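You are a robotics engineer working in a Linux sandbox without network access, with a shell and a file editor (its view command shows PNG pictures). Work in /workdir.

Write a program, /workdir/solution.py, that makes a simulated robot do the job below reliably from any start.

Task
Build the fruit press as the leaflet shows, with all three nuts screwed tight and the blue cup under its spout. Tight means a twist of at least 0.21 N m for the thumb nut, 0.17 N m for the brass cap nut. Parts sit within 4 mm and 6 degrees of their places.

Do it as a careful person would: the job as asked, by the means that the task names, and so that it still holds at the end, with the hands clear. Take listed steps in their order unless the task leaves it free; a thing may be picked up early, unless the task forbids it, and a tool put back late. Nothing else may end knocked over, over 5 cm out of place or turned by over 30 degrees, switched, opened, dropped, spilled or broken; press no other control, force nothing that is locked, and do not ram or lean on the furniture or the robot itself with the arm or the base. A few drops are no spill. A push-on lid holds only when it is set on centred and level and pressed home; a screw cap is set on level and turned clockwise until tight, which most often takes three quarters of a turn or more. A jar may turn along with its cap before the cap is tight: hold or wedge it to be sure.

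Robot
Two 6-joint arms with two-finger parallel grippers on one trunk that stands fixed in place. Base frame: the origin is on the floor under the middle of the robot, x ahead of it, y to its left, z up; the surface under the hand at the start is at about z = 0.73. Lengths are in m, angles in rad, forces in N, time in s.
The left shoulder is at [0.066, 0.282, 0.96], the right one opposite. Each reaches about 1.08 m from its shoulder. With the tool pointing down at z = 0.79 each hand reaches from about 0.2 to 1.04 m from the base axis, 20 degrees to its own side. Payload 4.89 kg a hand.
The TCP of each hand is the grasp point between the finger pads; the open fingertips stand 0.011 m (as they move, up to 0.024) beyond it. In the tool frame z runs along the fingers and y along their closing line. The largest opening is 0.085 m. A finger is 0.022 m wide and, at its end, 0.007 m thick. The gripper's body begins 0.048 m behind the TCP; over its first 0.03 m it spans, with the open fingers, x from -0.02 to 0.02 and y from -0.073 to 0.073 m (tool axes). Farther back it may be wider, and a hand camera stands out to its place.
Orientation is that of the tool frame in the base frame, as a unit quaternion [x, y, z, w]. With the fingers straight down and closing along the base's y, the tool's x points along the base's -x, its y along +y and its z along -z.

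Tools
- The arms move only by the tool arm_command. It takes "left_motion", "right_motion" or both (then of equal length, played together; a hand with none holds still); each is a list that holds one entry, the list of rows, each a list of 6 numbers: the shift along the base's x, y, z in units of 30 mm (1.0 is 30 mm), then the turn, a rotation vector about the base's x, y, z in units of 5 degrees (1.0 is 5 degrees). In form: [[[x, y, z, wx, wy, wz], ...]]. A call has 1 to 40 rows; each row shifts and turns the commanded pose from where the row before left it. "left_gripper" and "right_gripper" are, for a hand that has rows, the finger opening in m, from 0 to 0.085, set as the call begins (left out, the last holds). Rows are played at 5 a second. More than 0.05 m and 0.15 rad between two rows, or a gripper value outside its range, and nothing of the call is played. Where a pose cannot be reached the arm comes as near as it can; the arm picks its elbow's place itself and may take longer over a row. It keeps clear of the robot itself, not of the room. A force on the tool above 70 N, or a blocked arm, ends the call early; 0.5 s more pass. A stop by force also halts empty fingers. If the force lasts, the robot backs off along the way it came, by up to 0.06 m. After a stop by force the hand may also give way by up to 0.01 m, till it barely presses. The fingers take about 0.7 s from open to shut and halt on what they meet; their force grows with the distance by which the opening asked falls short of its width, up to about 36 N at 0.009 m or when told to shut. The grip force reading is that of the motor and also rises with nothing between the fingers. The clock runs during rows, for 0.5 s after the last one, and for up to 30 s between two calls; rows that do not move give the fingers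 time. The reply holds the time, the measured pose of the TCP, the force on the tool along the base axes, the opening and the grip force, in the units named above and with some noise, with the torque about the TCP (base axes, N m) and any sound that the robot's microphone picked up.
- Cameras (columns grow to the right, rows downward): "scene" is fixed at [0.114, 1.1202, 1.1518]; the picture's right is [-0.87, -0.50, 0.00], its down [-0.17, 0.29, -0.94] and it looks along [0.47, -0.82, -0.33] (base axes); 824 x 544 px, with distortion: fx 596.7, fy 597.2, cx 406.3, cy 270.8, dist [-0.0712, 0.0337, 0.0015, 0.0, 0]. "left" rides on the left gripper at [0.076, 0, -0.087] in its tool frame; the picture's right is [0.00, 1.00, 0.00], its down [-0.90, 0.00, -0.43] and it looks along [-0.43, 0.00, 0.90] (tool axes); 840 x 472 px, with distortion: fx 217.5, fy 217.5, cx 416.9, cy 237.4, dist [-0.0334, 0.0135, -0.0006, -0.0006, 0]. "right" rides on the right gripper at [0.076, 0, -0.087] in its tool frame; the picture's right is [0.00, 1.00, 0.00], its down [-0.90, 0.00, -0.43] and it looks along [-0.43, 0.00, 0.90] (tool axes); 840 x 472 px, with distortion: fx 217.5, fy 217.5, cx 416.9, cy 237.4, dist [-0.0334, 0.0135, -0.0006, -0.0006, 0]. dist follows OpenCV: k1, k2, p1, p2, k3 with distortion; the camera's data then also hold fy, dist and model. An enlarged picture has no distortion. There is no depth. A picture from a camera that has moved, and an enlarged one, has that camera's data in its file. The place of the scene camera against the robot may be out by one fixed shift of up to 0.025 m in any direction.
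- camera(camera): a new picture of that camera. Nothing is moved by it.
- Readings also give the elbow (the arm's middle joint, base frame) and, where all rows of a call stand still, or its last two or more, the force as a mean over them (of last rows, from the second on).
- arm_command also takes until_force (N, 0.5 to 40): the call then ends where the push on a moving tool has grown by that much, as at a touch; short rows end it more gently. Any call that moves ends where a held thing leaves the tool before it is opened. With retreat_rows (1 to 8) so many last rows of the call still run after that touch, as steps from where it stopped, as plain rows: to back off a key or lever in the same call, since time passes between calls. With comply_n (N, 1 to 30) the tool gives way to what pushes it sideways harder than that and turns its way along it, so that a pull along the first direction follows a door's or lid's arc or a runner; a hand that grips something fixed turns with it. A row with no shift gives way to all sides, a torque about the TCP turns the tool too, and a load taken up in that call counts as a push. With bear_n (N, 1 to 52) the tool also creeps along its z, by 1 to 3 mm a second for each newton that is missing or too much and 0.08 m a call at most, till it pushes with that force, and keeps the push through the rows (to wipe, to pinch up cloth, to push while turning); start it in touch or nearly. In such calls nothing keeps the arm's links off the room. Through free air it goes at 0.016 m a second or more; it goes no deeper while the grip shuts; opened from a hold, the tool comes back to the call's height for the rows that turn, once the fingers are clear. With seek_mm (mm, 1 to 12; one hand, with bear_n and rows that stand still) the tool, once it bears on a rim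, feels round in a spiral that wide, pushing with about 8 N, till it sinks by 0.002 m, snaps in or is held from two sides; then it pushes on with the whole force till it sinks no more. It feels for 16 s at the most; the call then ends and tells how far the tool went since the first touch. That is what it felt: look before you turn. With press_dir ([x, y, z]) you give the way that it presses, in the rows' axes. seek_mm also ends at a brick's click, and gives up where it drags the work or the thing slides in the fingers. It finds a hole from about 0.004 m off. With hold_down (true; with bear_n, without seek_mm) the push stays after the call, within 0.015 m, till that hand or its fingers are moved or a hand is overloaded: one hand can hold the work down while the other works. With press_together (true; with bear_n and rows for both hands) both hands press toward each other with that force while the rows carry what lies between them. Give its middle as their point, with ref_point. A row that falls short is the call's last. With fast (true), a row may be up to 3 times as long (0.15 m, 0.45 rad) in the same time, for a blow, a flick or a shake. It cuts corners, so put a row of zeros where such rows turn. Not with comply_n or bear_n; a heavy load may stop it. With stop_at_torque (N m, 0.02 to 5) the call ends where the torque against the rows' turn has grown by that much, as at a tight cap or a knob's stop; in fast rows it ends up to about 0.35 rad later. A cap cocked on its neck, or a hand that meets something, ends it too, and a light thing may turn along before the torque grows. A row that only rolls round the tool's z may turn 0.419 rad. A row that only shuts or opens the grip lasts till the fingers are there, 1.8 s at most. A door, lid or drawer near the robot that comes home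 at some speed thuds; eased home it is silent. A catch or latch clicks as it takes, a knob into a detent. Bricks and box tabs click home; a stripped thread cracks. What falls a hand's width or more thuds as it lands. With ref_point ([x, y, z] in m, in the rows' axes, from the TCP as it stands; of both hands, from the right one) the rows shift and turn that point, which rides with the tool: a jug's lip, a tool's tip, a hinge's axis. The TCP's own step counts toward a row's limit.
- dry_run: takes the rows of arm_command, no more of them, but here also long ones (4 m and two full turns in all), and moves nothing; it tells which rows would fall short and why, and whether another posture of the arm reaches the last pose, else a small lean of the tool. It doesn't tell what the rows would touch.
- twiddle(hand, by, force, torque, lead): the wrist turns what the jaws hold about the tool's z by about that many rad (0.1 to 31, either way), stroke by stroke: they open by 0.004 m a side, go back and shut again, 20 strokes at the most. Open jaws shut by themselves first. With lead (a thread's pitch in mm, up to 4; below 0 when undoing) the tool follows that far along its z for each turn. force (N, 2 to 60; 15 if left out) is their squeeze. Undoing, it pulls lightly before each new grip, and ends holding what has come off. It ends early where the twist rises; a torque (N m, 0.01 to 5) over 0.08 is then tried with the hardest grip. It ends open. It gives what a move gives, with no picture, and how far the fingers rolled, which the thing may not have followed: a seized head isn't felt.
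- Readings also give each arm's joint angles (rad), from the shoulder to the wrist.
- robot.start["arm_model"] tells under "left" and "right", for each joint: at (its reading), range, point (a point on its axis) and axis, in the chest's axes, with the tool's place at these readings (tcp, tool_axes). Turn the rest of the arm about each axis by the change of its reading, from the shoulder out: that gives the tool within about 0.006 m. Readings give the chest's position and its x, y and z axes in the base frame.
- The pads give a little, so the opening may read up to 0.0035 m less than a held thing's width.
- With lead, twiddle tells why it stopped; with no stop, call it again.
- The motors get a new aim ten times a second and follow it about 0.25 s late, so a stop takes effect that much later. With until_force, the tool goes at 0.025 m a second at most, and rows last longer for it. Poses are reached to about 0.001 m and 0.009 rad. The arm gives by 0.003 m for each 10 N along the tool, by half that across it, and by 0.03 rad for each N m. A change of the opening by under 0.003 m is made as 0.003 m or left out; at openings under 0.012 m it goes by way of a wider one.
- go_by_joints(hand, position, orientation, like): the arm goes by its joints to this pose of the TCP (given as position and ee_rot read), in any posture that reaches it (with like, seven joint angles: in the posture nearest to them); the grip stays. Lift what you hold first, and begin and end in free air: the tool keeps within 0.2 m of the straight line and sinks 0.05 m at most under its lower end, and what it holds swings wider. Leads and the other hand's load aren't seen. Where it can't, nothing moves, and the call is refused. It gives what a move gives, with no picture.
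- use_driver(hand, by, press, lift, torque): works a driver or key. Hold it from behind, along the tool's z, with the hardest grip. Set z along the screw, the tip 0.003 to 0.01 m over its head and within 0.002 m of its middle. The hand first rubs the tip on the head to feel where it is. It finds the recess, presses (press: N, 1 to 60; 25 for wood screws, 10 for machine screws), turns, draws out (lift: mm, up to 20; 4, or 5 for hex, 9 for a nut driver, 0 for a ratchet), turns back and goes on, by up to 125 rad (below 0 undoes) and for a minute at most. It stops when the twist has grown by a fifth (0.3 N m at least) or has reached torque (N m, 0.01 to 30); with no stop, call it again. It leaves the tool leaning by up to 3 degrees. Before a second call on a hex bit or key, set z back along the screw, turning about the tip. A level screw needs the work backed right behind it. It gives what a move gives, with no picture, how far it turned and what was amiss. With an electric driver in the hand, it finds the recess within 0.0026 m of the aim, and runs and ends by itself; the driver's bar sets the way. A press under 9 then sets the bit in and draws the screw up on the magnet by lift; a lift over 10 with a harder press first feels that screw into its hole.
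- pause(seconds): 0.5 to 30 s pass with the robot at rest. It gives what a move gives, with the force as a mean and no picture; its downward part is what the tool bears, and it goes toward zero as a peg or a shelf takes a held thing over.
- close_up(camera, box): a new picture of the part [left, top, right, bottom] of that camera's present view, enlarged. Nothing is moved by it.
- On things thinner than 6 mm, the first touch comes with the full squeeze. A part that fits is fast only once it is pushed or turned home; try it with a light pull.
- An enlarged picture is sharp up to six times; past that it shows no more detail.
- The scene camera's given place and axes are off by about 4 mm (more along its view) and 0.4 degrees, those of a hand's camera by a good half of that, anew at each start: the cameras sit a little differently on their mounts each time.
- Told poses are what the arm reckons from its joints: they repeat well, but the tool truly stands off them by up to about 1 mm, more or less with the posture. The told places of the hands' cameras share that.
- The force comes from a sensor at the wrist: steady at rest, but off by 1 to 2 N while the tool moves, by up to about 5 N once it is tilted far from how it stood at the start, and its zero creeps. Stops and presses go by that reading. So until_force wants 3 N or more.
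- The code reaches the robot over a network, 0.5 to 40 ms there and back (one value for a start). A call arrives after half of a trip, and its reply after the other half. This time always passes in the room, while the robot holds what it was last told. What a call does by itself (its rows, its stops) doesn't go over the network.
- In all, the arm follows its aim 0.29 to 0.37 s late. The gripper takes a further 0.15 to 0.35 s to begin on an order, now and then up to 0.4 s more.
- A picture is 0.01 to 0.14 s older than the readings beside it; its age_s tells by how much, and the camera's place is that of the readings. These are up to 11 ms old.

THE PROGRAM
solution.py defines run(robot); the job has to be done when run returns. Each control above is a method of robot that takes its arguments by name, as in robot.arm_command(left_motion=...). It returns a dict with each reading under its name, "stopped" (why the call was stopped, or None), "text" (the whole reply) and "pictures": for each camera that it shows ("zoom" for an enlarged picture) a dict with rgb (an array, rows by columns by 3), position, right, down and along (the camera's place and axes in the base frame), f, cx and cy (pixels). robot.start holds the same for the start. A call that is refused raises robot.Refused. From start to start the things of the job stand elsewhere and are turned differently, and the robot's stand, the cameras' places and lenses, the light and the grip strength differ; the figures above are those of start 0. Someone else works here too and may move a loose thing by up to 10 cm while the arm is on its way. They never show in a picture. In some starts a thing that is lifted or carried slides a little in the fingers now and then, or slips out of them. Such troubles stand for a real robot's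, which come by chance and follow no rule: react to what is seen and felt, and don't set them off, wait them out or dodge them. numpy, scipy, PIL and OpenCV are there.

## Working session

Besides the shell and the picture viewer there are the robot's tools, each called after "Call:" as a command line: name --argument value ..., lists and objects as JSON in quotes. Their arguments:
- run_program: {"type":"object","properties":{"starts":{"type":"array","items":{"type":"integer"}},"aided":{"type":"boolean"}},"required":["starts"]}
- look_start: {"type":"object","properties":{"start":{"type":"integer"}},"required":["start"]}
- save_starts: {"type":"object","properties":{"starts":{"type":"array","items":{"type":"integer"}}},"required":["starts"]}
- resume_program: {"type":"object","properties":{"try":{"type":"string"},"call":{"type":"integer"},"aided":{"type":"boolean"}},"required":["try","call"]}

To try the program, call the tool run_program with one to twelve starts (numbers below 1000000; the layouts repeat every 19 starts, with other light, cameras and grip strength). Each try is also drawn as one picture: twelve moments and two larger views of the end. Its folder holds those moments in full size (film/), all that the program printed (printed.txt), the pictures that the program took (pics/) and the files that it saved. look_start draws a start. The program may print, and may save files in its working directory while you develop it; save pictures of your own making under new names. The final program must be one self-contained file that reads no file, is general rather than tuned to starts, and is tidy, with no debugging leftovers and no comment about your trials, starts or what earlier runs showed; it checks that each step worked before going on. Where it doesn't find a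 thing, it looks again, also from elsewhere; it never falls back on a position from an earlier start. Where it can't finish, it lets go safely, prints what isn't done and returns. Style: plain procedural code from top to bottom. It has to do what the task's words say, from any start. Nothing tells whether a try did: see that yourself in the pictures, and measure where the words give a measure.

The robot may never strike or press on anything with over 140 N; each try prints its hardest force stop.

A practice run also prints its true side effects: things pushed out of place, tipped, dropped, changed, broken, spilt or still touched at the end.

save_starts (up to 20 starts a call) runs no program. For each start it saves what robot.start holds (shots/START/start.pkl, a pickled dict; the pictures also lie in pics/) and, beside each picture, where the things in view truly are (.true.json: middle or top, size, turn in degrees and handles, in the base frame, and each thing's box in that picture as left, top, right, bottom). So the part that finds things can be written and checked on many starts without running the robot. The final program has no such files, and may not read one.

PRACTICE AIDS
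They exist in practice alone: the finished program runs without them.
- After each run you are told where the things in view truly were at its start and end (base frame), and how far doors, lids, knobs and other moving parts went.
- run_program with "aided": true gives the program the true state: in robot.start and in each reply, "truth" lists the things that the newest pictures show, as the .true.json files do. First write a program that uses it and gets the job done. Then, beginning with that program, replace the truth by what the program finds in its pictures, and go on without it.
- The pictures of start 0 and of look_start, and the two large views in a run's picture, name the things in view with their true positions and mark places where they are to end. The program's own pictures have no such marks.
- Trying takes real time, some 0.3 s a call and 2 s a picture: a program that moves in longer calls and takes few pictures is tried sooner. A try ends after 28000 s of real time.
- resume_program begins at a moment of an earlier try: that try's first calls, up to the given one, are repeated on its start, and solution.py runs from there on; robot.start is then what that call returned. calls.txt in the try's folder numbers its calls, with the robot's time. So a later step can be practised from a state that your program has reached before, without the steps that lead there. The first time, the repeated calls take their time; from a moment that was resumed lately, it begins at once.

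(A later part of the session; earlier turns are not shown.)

Call:
run_program --starts '[139,140,141,142,143,144,145,146,147,148,149,150]'

```text
start 139: the program ran to its end; ended at 1599 s after 577 calls; force stops 0; side effects: none; picture: runs/070_start139/film.png
truly, at the start (base frame, m): fruit press stand middle [0.615, 0.201, 0.846], turned -90.0 degrees; tasting cup middle [0.447, 0.489, 0.762], turned 84.0 degrees; juice pan middle [0.662, 0.583, 0.746], turned -90.0 degrees; basket floor middle [0.492, 0.603, 0.745], turned -90.0 degrees; wooden stave middle [0.471, -0.031, 0.779], turned -93.0 degrees; wooden stave middle [0.468, -0.087, 0.779], turned -93.0 degrees; wooden stave middle [0.465, -0.143, 0.779], turned -93.0 degrees; wooden stave middle [0.462, -0.199, 0.779], turned -93.0 degrees; wooden stave middle [0.459, -0.255, 0.779], turned -93.0 degrees; wooden stave middle [0.541, -0.035, 0.779], turned -93.0 degrees; wooden stave middle [0.538, -0.091, 0.779], turned -93.0 degrees; wooden stave middle [0.535, -0.147, 0.779], turned -93.0 degrees; wooden stave middle [0.532, -0.203, 0.779], turned -93.0 degrees; wooden stave middle [0.529, -0.259, 0.779], turned -93.0 degrees; basket hoop middle [0.565, 0.427, 0.745], turned -90.0 degrees; press plunger middle [0.707, 0.42, 0.78], turned -90.0 degrees
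truly, at the end (base frame, m): fruit press stand middle [0.615, 0.201, 0.846], turned -90.0 degrees; tasting cup middle [0.49, 0.2, 0.757], turned 54.0 degrees; juice pan middle [0.594, 0.2, 0.811], turned -90.0 degrees; basket floor middle [0.616, 0.2, 0.814], turned 162.0 degrees; wooden stave middle [0.666, 0.2, 0.853], turned -90.0 degrees; wooden stave middle [0.657, 0.171, 0.853], turned 56.0 degrees; wooden stave middle [0.632, 0.152, 0.853], turned 18.0 degrees; wooden stave middle [0.601, 0.247, 0.853], turned 18.0 degrees; wooden stave middle [0.576, 0.229, 0.853], turned 54.0 degrees; wooden stave middle [0.657, 0.229, 0.853], turned -54.0 degrees; wooden stave middle [0.632, 0.248, 0.853], turned -19.0 degrees; wooden stave middle [0.567, 0.199, 0.853], turned 90.0 degrees; wooden stave middle [0.601, 0.152, 0.853], turned -18.0 degrees; wooden stave middle [0.576, 0.171, 0.853], turned -53.0 degrees; basket hoop middle [0.616, 0.2, 0.891], turned -122.0 degrees; press plunger middle [0.616, 0.2, 0.87], turned -118.0 degrees
Setback: the stave is not in the fingers any more.
Setback: the plunger is not in the fingers any more.
The press is built.

start 140: the program ran to its end; ended at 2078 s after 573 calls; force stops 0; side effects: none; picture: runs/070_start140/film.png
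truly, at the start (base frame, m): fruit press stand middle [0.558, 0.148, 0.846], turned 158.0 degrees; tasting cup middle [0.398, 0.422, 0.762], turned -16.0 degrees; juice pan middle [0.612, 0.533, 0.746], turned -90.0 degrees; basket floor middle [0.442, 0.553, 0.745], turned -90.0 degrees; wooden stave middle [0.428, -0.06, 0.779], turned -93.0 degrees; wooden stave middle [0.425, -0.116, 0.779], turned -93.0 degrees; wooden stave middle [0.422, -0.172, 0.779], turned -93.0 degrees; wooden stave middle [0.419, -0.228, 0.779], turned -93.0 degrees; wooden stave middle [0.416, -0.284, 0.779], turned -93.0 degrees; wooden stave middle [0.498, -0.064, 0.779], turned -93.0 degrees; wooden stave middle [0.495, -0.12, 0.779], turned -93.0 degrees; wooden stave middle [0.492, -0.176, 0.779], turned -93.0 degrees; wooden stave middle [0.489, -0.231, 0.779], turned -93.0 degrees; wooden stave middle [0.486, -0.287, 0.779], turned -93.0 degrees; basket hoop middle [0.515, 0.377, 0.745], turned -90.0 degrees; press plunger middle [0.675, 0.355, 0.78], turned 116.0 degrees
truly, at the end (base frame, m): fruit press stand middle [0.558, 0.148, 0.846], turned 158.0 degrees; tasting cup middle [0.604, 0.265, 0.757], turned 18.0 degrees; juice pan middle [0.566, 0.167, 0.811], turned 158.0 degrees; basket floor middle [0.559, 0.147, 0.814], turned -166.0 degrees; wooden stave middle [0.541, 0.101, 0.853], turned -22.0 degrees; wooden stave middle [0.517, 0.12, 0.853], turned -58.0 degrees; wooden stave middle [0.597, 0.115, 0.853], turned 50.0 degrees; wooden stave middle [0.378, 0.041, 0.774], turned -180.0 degrees; wooden stave middle [0.601, 0.173, 0.853], turned -58.0 degrees; wooden stave middle [0.571, 0.099, 0.853], turned 13.0 degrees; wooden stave middle [0.509, 0.15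, 0.853], turned -94.0 degrees; wooden stave middle [0.608, 0.143, 0.853], turned -94.0 degrees; wooden stave middle [0.521, 0.179, 0.853], turned 50.0 degrees; wooden stave middle [0.547, 0.195, 0.853], turned 14.0 degrees; basket hoop middle [0.515, 0.377, 0.745], turned -90.0 degrees; press plunger middle [0.675, 0.355, 0.78], turned 116.0 degrees
Setback: the pan is not in the fingers any more.
Setback: the stave is not in the fingers any more.
Giving up: the stave is nowhere to be seen.
Not done: fitting the stave, checking the staves, fitting the hoop, checking the staves, fitting the plunger, checking the hoop, fitting the crossbar, fitting the thumb nut, fitting the thumb nut, fitting the handwheel, fitting the cap nut, checking the cup

start 141: the program ran to its end; ended at 1310 s after 506 calls; force stops 0; side effects: none; picture: runs/070_start141/film.png
truly, at the start (base frame, m): fruit press stand middle [0.503, 0.244, 0.846], turned 161.0 degrees; tasting cup middle [0.365, 0.45, 0.762], turned -90.0 degrees; juice pan middle [0.562, 0.633, 0.746], turned -90.0 degrees; basket floor middle [0.392, 0.653, 0.745], turned -90.0 degrees; wooden stave middle [0.38, 0.03, 0.779], turned -95.0 degrees; wooden stave middle [0.375, -0.026, 0.779], turned -95.0 degrees; wooden stave middle [0.371, -0.082, 0.779], turned -95.0 degrees; wooden stave middle [0.366, -0.138, 0.779], turned -95.0 degrees; wooden stave middle [0.362, -0.194, 0.779], turned -95.0 degrees; wooden stave middle [0.449, 0.024, 0.779], turned -95.0 degrees; wooden stave middle [0.445, -0.032, 0.779], turned -95.0 degrees; wooden stave middle [0.441, -0.087, 0.779], turned -95.0 degrees; wooden stave middle [0.436, -0.143, 0.779], turned -95.0 degrees; wooden stave middle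 [0.432, -0.199, 0.779], turned -95.0 degrees; basket hoop middle [0.465, 0.477, 0.745], turned -90.0 degrees; press plunger middle [0.607, 0.47, 0.78], turned -90.0 degrees
truly, at the end (base frame, m): fruit press stand middle [0.503, 0.244, 0.846], turned 161.0 degrees; tasting cup middle [0.544, 0.362, 0.757], turned -50.0 degrees; juice pan middle [0.511, 0.264, 0.811], turned 160.0 degrees; basket floor middle [0.504, 0.244, 0.814], turned -165.0 degrees; wooden stave middle [0.486, 0.198, 0.853], turned -21.0 degrees; wooden stave middle [0.462, 0.217, 0.853], turned -55.0 degrees; wooden stave middle [0.455, 0.247, 0.853], turned -93.0 degrees; wooden stave middle [0.466, 0.275, 0.853], turned 51.0 degrees; wooden stave middle [0.492, 0.292, 0.853], turned 15.0 degrees; wooden stave middle [0.517, 0.195, 0.853], turned 14.0 degrees; wooden stave middle [0.543, 0.213, 0.853], turned 51.0 degrees; wooden stave middle [0.554, 0.241, 0.853], turned -93.0 degrees; wooden stave middle [0.546, 0.27, 0.853], turned -57.0 degrees; wooden stave middle [0.523, 0.29, 0.853], turned -21.0 degrees; basket hoop middle [0.504, 0.245, 0.891], turned -139.0 degrees; press plunger middle [0.505, 0.242, 0.87], turned -109.0 degrees
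The press is built.

start 142: the program ran to its end; ended at 1301 s after 514 calls; force stops 1, the hardest at 70 N; side effects: none; picture: runs/070_start142/film.png
truly, at the start (base frame, m): fruit press stand middle [0.504, 0.317, 0.846], turned 166.0 degrees; tasting cup middle [0.349, 0.565, 0.762], turned 172.0 degrees; juice pan middle [0.562, 0.683, 0.746], turned -90.0 degrees; basket floor middle [0.392, 0.703, 0.745], turned -90.0 degrees; wooden stave middle [0.369, 0.099, 0.779], turned -92.0 degrees; wooden stave middle [0.367, 0.043, 0.779], turned -92.0 degrees; wooden stave middle [0.365, -0.013, 0.779], turned -92.0 degrees; wooden stave middle [0.363, -0.069, 0.779], turned -92.0 degrees; wooden stave middle [0.36, -0.125, 0.779], turned -92.0 degrees; wooden stave middle [0.439, 0.096, 0.779], turned -92.0 degrees; wooden stave middle [0.437, 0.04, 0.779], turned -92.0 degrees; wooden stave middle [0.435, -0.016, 0.779], turned -92.0 degrees; wooden stave middle [0.432, -0.072, 0.779], turned -92.0 degrees; wooden stave middle [0.43, -0.128, 0.779], turned -92.0 degrees; basket hoop middle [0.465, 0.527, 0.745], turned -90.0 degrees; press plunger middle [0.607, 0.52, 0.78], turned -90.0 degrees
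truly, at the end (base frame, m): fruit press stand middle [0.501, 0.305, 0.846], turned 166.0 degrees; tasting cup middle [0.531, 0.427, 0.757], turned -156.0 degrees; juice pan middle [0.507, 0.325, 0.811], turned 166.0 degrees; basket floor middle [0.503, 0.305, 0.814], turned -158.0 degrees; wooden stave middle [0.491, 0.257, 0.853], turned -12.0 degrees; wooden stave middle [0.464, 0.273, 0.853], turned -50.0 degrees; wooden stave middle [0.454, 0.301, 0.853], turned -86.0 degrees; wooden stave middle [0.461, 0.331, 0.853], turned 58.0 degrees; wooden stave middle [0.485, 0.351, 0.853], turned 22.0 degrees; wooden stave middle [0.522, 0.259, 0.853], turned 23.0 degrees; wooden stave middle [0.546, 0.279, 0.853], turned 59.0 degrees; wooden stave middle [0.553, 0.309, 0.853], turned -85.0 degrees; wooden stave middle [0.541, 0.337, 0.853], turned -50.0 degrees; wooden stave middle [0.515, 0.353, 0.853], turned -14.0 degrees; basket hoop middle [0.503, 0.305, 0.891], turned -134.0 degrees; press plunger middle [0.503, 0.306, 0.87], turned -119.0 degrees
The press is built.

start 143: the program ran to its end; ended at 1953 s after 653 calls; force stops 0; side effects: none; picture: runs/070_start143/film.png
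truly, at the start (base frame, m): fruit press stand middle [0.472, 0.144, 0.846], turned -158.0 degrees; tasting cup middle [0.395, 0.397, 0.762], turned -95.0 degrees; juice pan middle [0.609, 0.561, 0.746], turned -95.0 degrees; basket floor middle [0.441, 0.597, 0.745], turned -95.0 degrees; wooden stave middle [0.42, -0.053, 0.779], turned -90.0 degrees; wooden stave middle [0.42, -0.109, 0.779], turned -90.0 degrees; wooden stave middle [0.42, -0.165, 0.779], turned -90.0 degrees; wooden stave middle [0.42, -0.221, 0.779], turned -90.0 degrees; wooden stave middle [0.42, -0.277, 0.779], turned -90.0 degrees; wooden stave middle [0.49, -0.053, 0.779], turned -90.0 degrees; wooden stave middle [0.49, -0.109, 0.779], turned -90.0 degrees; wooden stave middle [0.49, -0.165, 0.779], turned -90.0 degrees; wooden stave middle [0.49, -0.221, 0.779], turned -90.0 degrees; wooden stave middle [0.49, -0.277, 0.779], turned -90.0 degrees; basket hoop middle [0.498, 0.415, 0.745], turned -95.0 degrees; press plunger middle [0.615, 0.413, 0.78], turned -95.0 degrees
truly, at the end (base frame, m): fruit press stand middle [0.472, 0.144, 0.846], turned -158.0 degrees; tasting cup middle [0.426, 0.261, 0.757], turned -179.0 degrees; juice pan middle [0.464, 0.163, 0.811], turned -158.0 degrees; basket floor middle [0.472, 0.143, 0.814], turned -123.0 degrees; wooden stave middle [0.491, 0.096, 0.853], turned 21.0 degrees; wooden stave middle [0.515, 0.116, 0.853], turned 57.0 degrees; wooden stave middle [0.522, 0.146, 0.853], turned -87.0 degrees; wooden stave middle [0.423, 0.14, 0.853], turned -87.0 degrees; wooden stave middle [0.454, 0.19, 0.853], turned 21.0 degrees; wooden stave middle [0.459, 0.095, 0.853], turned -15.0 degrees; wooden stave middle [0.433, 0.113, 0.853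], turned -50.0 degrees; wooden stave middle [0.511, 0.175, 0.853], turned -51.0 degrees; wooden stave middle [0.486, 0.192, 0.853], turned -15.0 degrees; wooden stave middle [0.431, 0.17, 0.853], turned 57.0 degrees; basket hoop middle [0.473, 0.144, 0.891], turned -124.0 degrees; press plunger middle [0.472, 0.145, 0.87], turned -133.0 degrees
Setback: the stave is not in the fingers any more.
Setback: the stave is not in the fingers any more.
The press is built.

start 144: the program ran to its end; ended at 1447 s after 545 calls; force stops 0; side effects: none; picture: runs/070_start144/film.png
truly, at the start (base frame, m): fruit press stand middle [0.544, 0.188, 0.846], turned -16.0 degrees; tasting cup middle [0.398, 0.485, 0.762], turned -119.0 degrees; juice pan middle [0.613, 0.586, 0.746], turned -92.0 degrees; basket floor middle [0.443, 0.612, 0.745], turned -92.0 degrees; wooden stave middle [0.42, -0.003, 0.779], turned -90.0 degrees; wooden stave middle [0.42, -0.059, 0.779], turned -90.0 degrees; wooden stave middle [0.42, -0.115, 0.779], turned -90.0 degrees; wooden stave middle [0.42, -0.171, 0.779], turned -90.0 degrees; wooden stave middle [0.42, -0.227, 0.779], turned -90.0 degrees; wooden stave middle [0.49, -0.003, 0.779], turned -90.0 degrees; wooden stave middle [0.49, -0.059, 0.779], turned -90.0 degrees; wooden stave middle [0.49, -0.115, 0.779], turned -90.0 degrees; wooden stave middle [0.49, -0.171, 0.779], turned -90.0 degrees; wooden stave middle [0.49, -0.227, 0.779], turned -90.0 degrees; basket hoop middle [0.51, 0.433, 0.745], turned -92.0 degrees; press plunger middle [0.661, 0.418, 0.78], turned 84.0 degrees
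truly, at the end (base frame, m): fruit press stand middle [0.546, 0.196, 0.846], turned -16.0 degrees; tasting cup middle [0.511, 0.075, 0.757], turned 107.0 degrees; juice pan middle [0.54, 0.176, 0.811], turned -17.0 degrees; basket floor middle [0.547, 0.196, 0.814], turned -125.0 degrees; wooden stave middle [0.563, 0.244, 0.853], turned -17.0 degrees; wooden stave middle [0.588, 0.226, 0.853], turned -53.0 degrees; wooden stave middle [0.507, 0.225, 0.853], turned 55.0 degrees; wooden stave middle [0.589, 0.167, 0.853], turned 55.0 degrees; wooden stave middle [0.564, 0.148, 0.853], turned 18.0 degrees; wooden stave middle [0.532, 0.244, 0.853], turned 19.0 degrees; wooden stave middle [0.598, 0.196, 0.853], turned -89.0 degrees; wooden stave middle [0.498, 0.195, 0.853], turned -89.0 degrees; wooden stave middle [0.508, 0.166, 0.853], turned -54.0 degrees; wooden stave middle [0.533, 0.148, 0.853], turned -18.0 degrees; basket hoop middle [0.548, 0.196, 0.891], turned -124.0 degrees; press plunger middle [0.546, 0.196, 0.87], turned 53.0 degrees
Setback: the cup is not where it should be.
Setback: the thumb nut needs another grip.
The press is built.

start 145: the program ran to its end; ended at 1272 s after 486 calls; force stops 1, the hardest at 70 N; side effects: none; picture: runs/070_start145/film.png
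truly, at the start (base frame, m): fruit press stand middle [0.494, 0.248, 0.846], turned -86.0 degrees; tasting cup middle [0.359, 0.455, 0.762], turned -90.0 degrees; juice pan middle [0.555, 0.639, 0.746], turned -90.0 degrees; basket floor middle [0.385, 0.658, 0.745], turned -90.0 degrees; wooden stave middle [0.37, 0.047, 0.779], turned -90.0 degrees; wooden stave middle [0.37, -0.009, 0.779], turned -90.0 degrees; wooden stave middle [0.37, -0.065, 0.779], turned -90.0 degrees; wooden stave middle [0.37, -0.121, 0.779], turned -90.0 degrees; wooden stave middle [0.37, -0.177, 0.779], turned -90.0 degrees; wooden stave middle [0.44, 0.047, 0.779], turned -90.0 degrees; wooden stave middle [0.44, -0.009, 0.779], turned -90.0 degrees; wooden stave middle [0.44, -0.065, 0.779], turned -90.0 degrees; wooden stave middle [0.44, -0.121, 0.779], turned -90.0 degrees; wooden stave middle [0.44, -0.177, 0.779], turned -90.0 degrees; basket hoop middle [0.458, 0.482, 0.745], turned -90.0 degrees; press plunger middle [0.6, 0.476, 0.78], turned -90.0 degrees
truly, at the end (base frame, m): fruit press stand middle [0.494, 0.249, 0.846], turned -86.0 degrees; tasting cup middle [0.37, 0.239, 0.757], turned -116.0 degrees; juice pan middle [0.474, 0.247, 0.811], turned -86.0 degrees; basket floor middle [0.495, 0.25, 0.814], turned 131.0 degrees; wooden stave middle [0.546, 0.254, 0.853], turned -85.0 degrees; wooden stave middle [0.539, 0.224, 0.853], turned 59.0 degrees; wooden stave middle [0.507, 0.299, 0.853], turned -13.0 degrees; wooden stave middle [0.484, 0.201, 0.853], turned -13.0 degrees; wooden stave middle [0.458, 0.217, 0.853], turned -51.0 degrees; wooden stave middle [0.533, 0.283, 0.853], turned -50.0 degrees; wooden stave middle [0.515, 0.203, 0.853], turned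 24.0 degrees; wooden stave middle [0.476, 0.296, 0.853], turned 23.0 degrees; wooden stave middle [0.453, 0.276, 0.853], turned 59.0 degrees; wooden stave middle [0.446, 0.245, 0.853], turned -85.0 degrees; basket hoop middle [0.495, 0.249, 0.891], turned -132.0 degrees; press plunger middle [0.496, 0.249, 0.87], turned -116.0 degrees
The press is built.

start 146: the program ran to its end; ended at 1337 s after 511 calls; force stops 0; side effects: none; picture: runs/070_start146/film.png
truly, at the start (base frame, m): fruit press stand middle [0.523, 0.27, 0.846], turned -170.0 degrees; tasting cup middle [0.404, 0.473, 0.762], turned -89.0 degrees; juice pan middle [0.597, 0.66, 0.746], turned -89.0 degrees; basket floor middle [0.427, 0.677, 0.745], turned -89.0 degrees; wooden stave middle [0.419, 0.001, 0.779], turned -90.0 degrees; wooden stave middle [0.419, -0.055, 0.779], turned -90.0 degrees; wooden stave middle [0.419, -0.111, 0.779], turned -90.0 degrees; wooden stave middle [0.419, -0.167, 0.779], turned -90.0 degrees; wooden stave middle [0.419, -0.223, 0.779], turned -90.0 degrees; wooden stave middle [0.489, 0.001, 0.779], turned -90.0 degrees; wooden stave middle [0.489, -0.055, 0.779], turned -90.0 degrees; wooden stave middle [0.489, -0.111, 0.779], turned -90.0 degrees; wooden stave middle [0.489, -0.167, 0.779], turned -90.0 degrees; wooden stave middle [0.489, -0.223, 0.779], turned -90.0 degrees; basket hoop middle [0.503, 0.502, 0.745], turned -89.0 degrees; press plunger middle [0.65, 0.51, 0.78], turned -95.0 degrees
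truly, at the end (base frame, m): fruit press stand middle [0.523, 0.27, 0.846], turned -170.0 degrees; tasting cup middle [0.502, 0.393, 0.757], turned -20.0 degrees; juice pan middle [0.52, 0.291, 0.811], turned -171.0 degrees; basket floor middle [0.524, 0.27, 0.814], turned -135.0 degrees; wooden stave middle [0.532, 0.22, 0.853], turned 8.0 degrees; wooden stave middle [0.5, 0.226, 0.853], turned -28.0 degrees; wooden stave middle [0.574, 0.262, 0.853], turned 80.0 degrees; wooden stave middle [0.474, 0.278, 0.853], turned 81.0 degrees; wooden stave middle [0.489, 0.306, 0.853], turned 45.0 degrees; wooden stave middle [0.559, 0.235, 0.853], turned 45.0 degrees; wooden stave middle [0.48, 0.247, 0.853], turned -63.0 degrees; wooden stave middle [0.568, 0.291, 0.853], turned -65.0 degrees; wooden stave middle [0.547, 0.315, 0.853], turned -27.0 degrees; wooden stave middle [0.517, 0.319, 0.853], turned 9.0 degrees; basket hoop middle [0.524, 0.27, 0.891], turned -110.0 degrees; press plunger middle [0.523, 0.27, 0.87], turned -115.0 degrees
The press is built.

start 147: the program ran to its end; ended at 1341 s after 514 calls; force stops 0; side effects: none; picture: runs/070_start147/film.png
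truly, at the start (base frame, m): fruit press stand middle [0.417, 0.189, 0.846], turned -3.0 degrees; tasting cup middle [0.351, 0.359, 0.762], turned -92.0 degrees; juice pan middle [0.555, 0.535, 0.746], turned -92.0 degrees; basket floor middle [0.385, 0.561, 0.745], turned -92.0 degrees; wooden stave middle [0.377, -0.027, 0.779], turned -91.0 degrees; wooden stave middle [0.376, -0.083, 0.779], turned -91.0 degrees; wooden stave middle [0.375, -0.139, 0.779], turned -91.0 degrees; wooden stave middle [0.374, -0.195, 0.779], turned -91.0 degrees; wooden stave middle [0.373, -0.251, 0.779], turned -91.0 degrees; wooden stave middle [0.447, -0.028, 0.779], turned -91.0 degrees; wooden stave middle [0.446, -0.084, 0.779], turned -91.0 degrees; wooden stave middle [0.445, -0.14, 0.779], turned -91.0 degrees; wooden stave middle [0.444, -0.196, 0.779], turned -91.0 degrees; wooden stave middle [0.443, -0.252, 0.779], turned -91.0 degrees; basket hoop middle [0.452, 0.382, 0.745], turned -92.0 degrees; press plunger middle [0.594, 0.37, 0.78], turned -92.0 degrees
truly, at the end (base frame, m): fruit press stand middle [0.417, 0.189, 0.846], turned -3.0 degrees; tasting cup middle [0.41, 0.064, 0.757], turned 160.0 degrees; juice pan middle [0.416, 0.168, 0.811], turned -4.0 degrees; basket floor middle [0.418, 0.189, 0.814], turned -111.0 degrees; wooden stave middle [0.421, 0.24, 0.853], turned -3.0 degrees; wooden stave middle [0.391, 0.232, 0.853], turned 32.0 degrees; wooden stave middle [0.372, 0.208, 0.853], turned 69.0 degrees; wooden stave middle [0.465, 0.172, 0.853], turned 69.0 degrees; wooden stave middle [0.445, 0.148, 0.853], turned 33.0 degrees; wooden stave middle [0.45, 0.229, 0.853], turned -39.0 degrees; wooden stave middle [0.466, 0.202, 0.853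], turned -75.0 degrees; wooden stave middle [0.37, 0.176, 0.853], turned -75.0 degrees; wooden stave middle [0.387, 0.152, 0.853], turned -39.0 degrees; wooden stave middle [0.416, 0.139, 0.853], turned -3.0 degrees; basket hoop middle [0.419, 0.19, 0.891], turned -110.0 degrees; press plunger middle [0.417, 0.189, 0.87], turned -125.0 degrees
The press is built.

start 148: the program ran to its end; ended at 1334 s after 498 calls; force stops 0; side effects: none; picture: runs/070_start148/film.png
truly, at the start (base frame, m): fruit press stand middle [0.514, 0.254, 0.846], turned -90.0 degrees; tasting cup middle [0.356, 0.478, 0.762], turned -88.0 degrees; juice pan middle [0.546, 0.668, 0.746], turned -88.0 degrees; basket floor middle [0.376, 0.682, 0.745], turned -88.0 degrees; wooden stave middle [0.382, 0.048, 0.779], turned -94.0 degrees; wooden stave middle [0.378, -0.008, 0.779], turned -94.0 degrees; wooden stave middle [0.375, -0.064, 0.779], turned -94.0 degrees; wooden stave middle [0.371, -0.119, 0.779], turned -94.0 degrees; wooden stave middle [0.368, -0.175, 0.779], turned -94.0 degrees; wooden stave middle [0.452, 0.044, 0.779], turned -94.0 degrees; wooden stave middle [0.448, -0.012, 0.779], turned -94.0 degrees; wooden stave middle [0.445, -0.068, 0.779], turned -94.0 degrees; wooden stave middle [0.441, -0.124, 0.779], turned -94.0 degrees; wooden stave middle [0.437, -0.18, 0.779], turned -94.0 degrees; basket hoop middle [0.455, 0.509, 0.745], turned -88.0 degrees; press plunger middle [0.597, 0.507, 0.78], turned -88.0 degrees
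truly, at the end (base frame, m): fruit press stand middle [0.515, 0.254, 0.846], turned -90.0 degrees; tasting cup middle [0.389, 0.253, 0.757], turned -133.0 degrees; juice pan middle [0.494, 0.255, 0.811], turned -90.0 degrees; basket floor middle [0.516, 0.254, 0.814], turned 126.0 degrees; wooden stave middle [0.565, 0.253, 0.853], turned -90.0 degrees; wooden stave middle [0.557, 0.224, 0.853], turned 54.0 degrees; wooden stave middle [0.531, 0.207, 0.853], turned 18.0 degrees; wooden stave middle [0.5, 0.207, 0.853], turned -18.0 degrees; wooden stave middle [0.475, 0.225, 0.853], turned -54.0 degrees; wooden stave middle [0.556, 0.283, 0.853], turned -55.0 degrees; wooden stave middle [0.532, 0.301, 0.853], turned -19.0 degrees; wooden stave middle [0.501, 0.302, 0.853], turned 18.0 degrees; wooden stave middle [0.476, 0.284, 0.853], turned 53.0 degrees; wooden stave middle [0.466, 0.254, 0.853], turned -91.0 degrees; basket hoop middle [0.516, 0.254, 0.891], turned -139.0 degrees; press plunger middle [0.514, 0.255, 0.87], turned -118.0 degrees
Setback: the hoop is not where it should be.
The press is built.

start 149: the program ran to its end; ended at 1395 s after 550 calls; force stops 0; side effects: none; picture: runs/070_start149/film.png
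truly, at the start (base frame, m): fruit press stand middle [0.543, 0.247, 0.846], turned 86.0 degrees; tasting cup middle [0.447, 0.468, 0.762], turned -90.0 degrees; juice pan middle [0.645, 0.65, 0.746], turned -90.0 degrees; basket floor middle [0.475, 0.671, 0.745], turned -90.0 degrees; wooden stave middle [0.47, 0.047, 0.779], turned -90.0 degrees; wooden stave middle [0.47, -0.009, 0.779], turned -90.0 degrees; wooden stave middle [0.47, -0.065, 0.779], turned -90.0 degrees; wooden stave middle [0.47, -0.121, 0.779], turned -90.0 degrees; wooden stave middle [0.47, -0.177, 0.779], turned -90.0 degrees; wooden stave middle [0.54, 0.047, 0.779], turned -90.0 degrees; wooden stave middle [0.54, -0.009, 0.779], turned -90.0 degrees; wooden stave middle [0.54, -0.065, 0.779], turned -90.0 degrees; wooden stave middle [0.54, -0.121, 0.779], turned -90.0 degrees; wooden stave middle [0.54, -0.177, 0.779], turned -90.0 degrees; basket hoop middle [0.547, 0.494, 0.745], turned -90.0 degrees; press plunger middle [0.689, 0.486, 0.78], turned -90.0 degrees
truly, at the end (base frame, m): fruit press stand middle [0.543, 0.247, 0.846], turned 86.0 degrees; tasting cup middle [0.668, 0.239, 0.757], turned -123.0 degrees; juice pan middle [0.565, 0.246, 0.811], turned 87.0 degrees; basket floor middle [0.545, 0.248, 0.814], turned 122.0 degrees; wooden stave middle [0.495, 0.251, 0.853], turned -94.0 degrees; wooden stave middle [0.506, 0.28, 0.853], turned 50.0 degrees; wooden stave middle [0.533, 0.296, 0.853], turned 14.0 degrees; wooden stave middle [0.557, 0.199, 0.853], turned 14.0 degrees; wooden stave middle [0.587, 0.274, 0.853], turned -57.0 degrees; wooden stave middle [0.502, 0.221, 0.853], turned 122.0 degrees; wooden stave middle [0.528, 0.202, 0.853], turned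 -21.0 degrees; wooden stave middle [0.564, 0.294, 0.853], turned -22.0 degrees; wooden stave middle [0.584, 0.216, 0.853], turned 51.0 degrees; wooden stave middle [0.595, 0.244, 0.853], turned -95.0 degrees; basket hoop middle [0.545, 0.248, 0.891], turned -141.0 degrees; press plunger middle [0.543, 0.248, 0.87], turned -106.0 degrees
Setback: the cup is not where it should be.
The press is built.

start 150: the program ran to its end; ended at 1346 s after 499 calls; force stops 0; side effects: none; picture: runs/070_start150/film.png
truly, at the start (base frame, m): fruit press stand middle [0.53, 0.251, 0.846], turned -92.0 degrees; tasting cup middle [0.405, 0.487, 0.762], turned -6.0 degrees; juice pan middle [0.606, 0.657, 0.746], turned -86.0 degrees; basket floor middle [0.435, 0.664, 0.745], turned -86.0 degrees; wooden stave middle [0.42, 0.047, 0.779], turned -90.0 degrees; wooden stave middle [0.42, -0.009, 0.779], turned -90.0 degrees; wooden stave middle [0.42, -0.065, 0.779], turned -90.0 degrees; wooden stave middle [0.42, -0.121, 0.779], turned -90.0 degrees; wooden stave middle [0.42, -0.177, 0.779], turned -90.0 degrees; wooden stave middle [0.49, 0.047, 0.779], turned -90.0 degrees; wooden stave middle [0.49, -0.009, 0.779], turned -90.0 degrees; wooden stave middle [0.49, -0.065, 0.779], turned -90.0 degrees; wooden stave middle [0.49, -0.121, 0.779], turned -90.0 degrees; wooden stave middle [0.49, -0.177, 0.779], turned -90.0 degrees; basket hoop middle [0.521, 0.494, 0.745], turned -86.0 degrees; press plunger middle [0.663, 0.498, 0.78], turned -86.0 degrees
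truly, at the end (base frame, m): fruit press stand middle [0.53, 0.251, 0.846], turned -92.0 degrees; tasting cup middle [0.405, 0.254, 0.757], turned -37.0 degrees; juice pan middle [0.51, 0.251, 0.811], turned -92.0 degrees; basket floor middle [0.532, 0.25, 0.814], turned -56.0 degrees; wooden stave middle [0.582, 0.248, 0.853], turned -92.0 degrees; wooden stave middle [0.571, 0.219, 0.853], turned 51.0 degrees; wooden stave middle [0.546, 0.202, 0.853], turned 16.0 degrees; wooden stave middle [0.515, 0.203, 0.853], turned -20.0 degrees; wooden stave middle [0.491, 0.222, 0.853], turned -54.0 degrees; wooden stave middle [0.573, 0.277, 0.853], turned 124.0 degrees; wooden stave middle [0.549, 0.296, 0.853], turned -20.0 degrees; wooden stave middle [0.517, 0.297, 0.853], turned 16.0 degrees; wooden stave middle [0.493, 0.281, 0.853], turned 52.0 degrees; wooden stave middle [0.482, 0.251, 0.853], turned -93.0 degrees; basket hoop middle [0.532, 0.25, 0.891], turned -133.0 degrees; press plunger middle [0.532, 0.251, 0.87], turned -102.0 degrees
Setback: the thumb nut is not where it should be.
The press is built.
```

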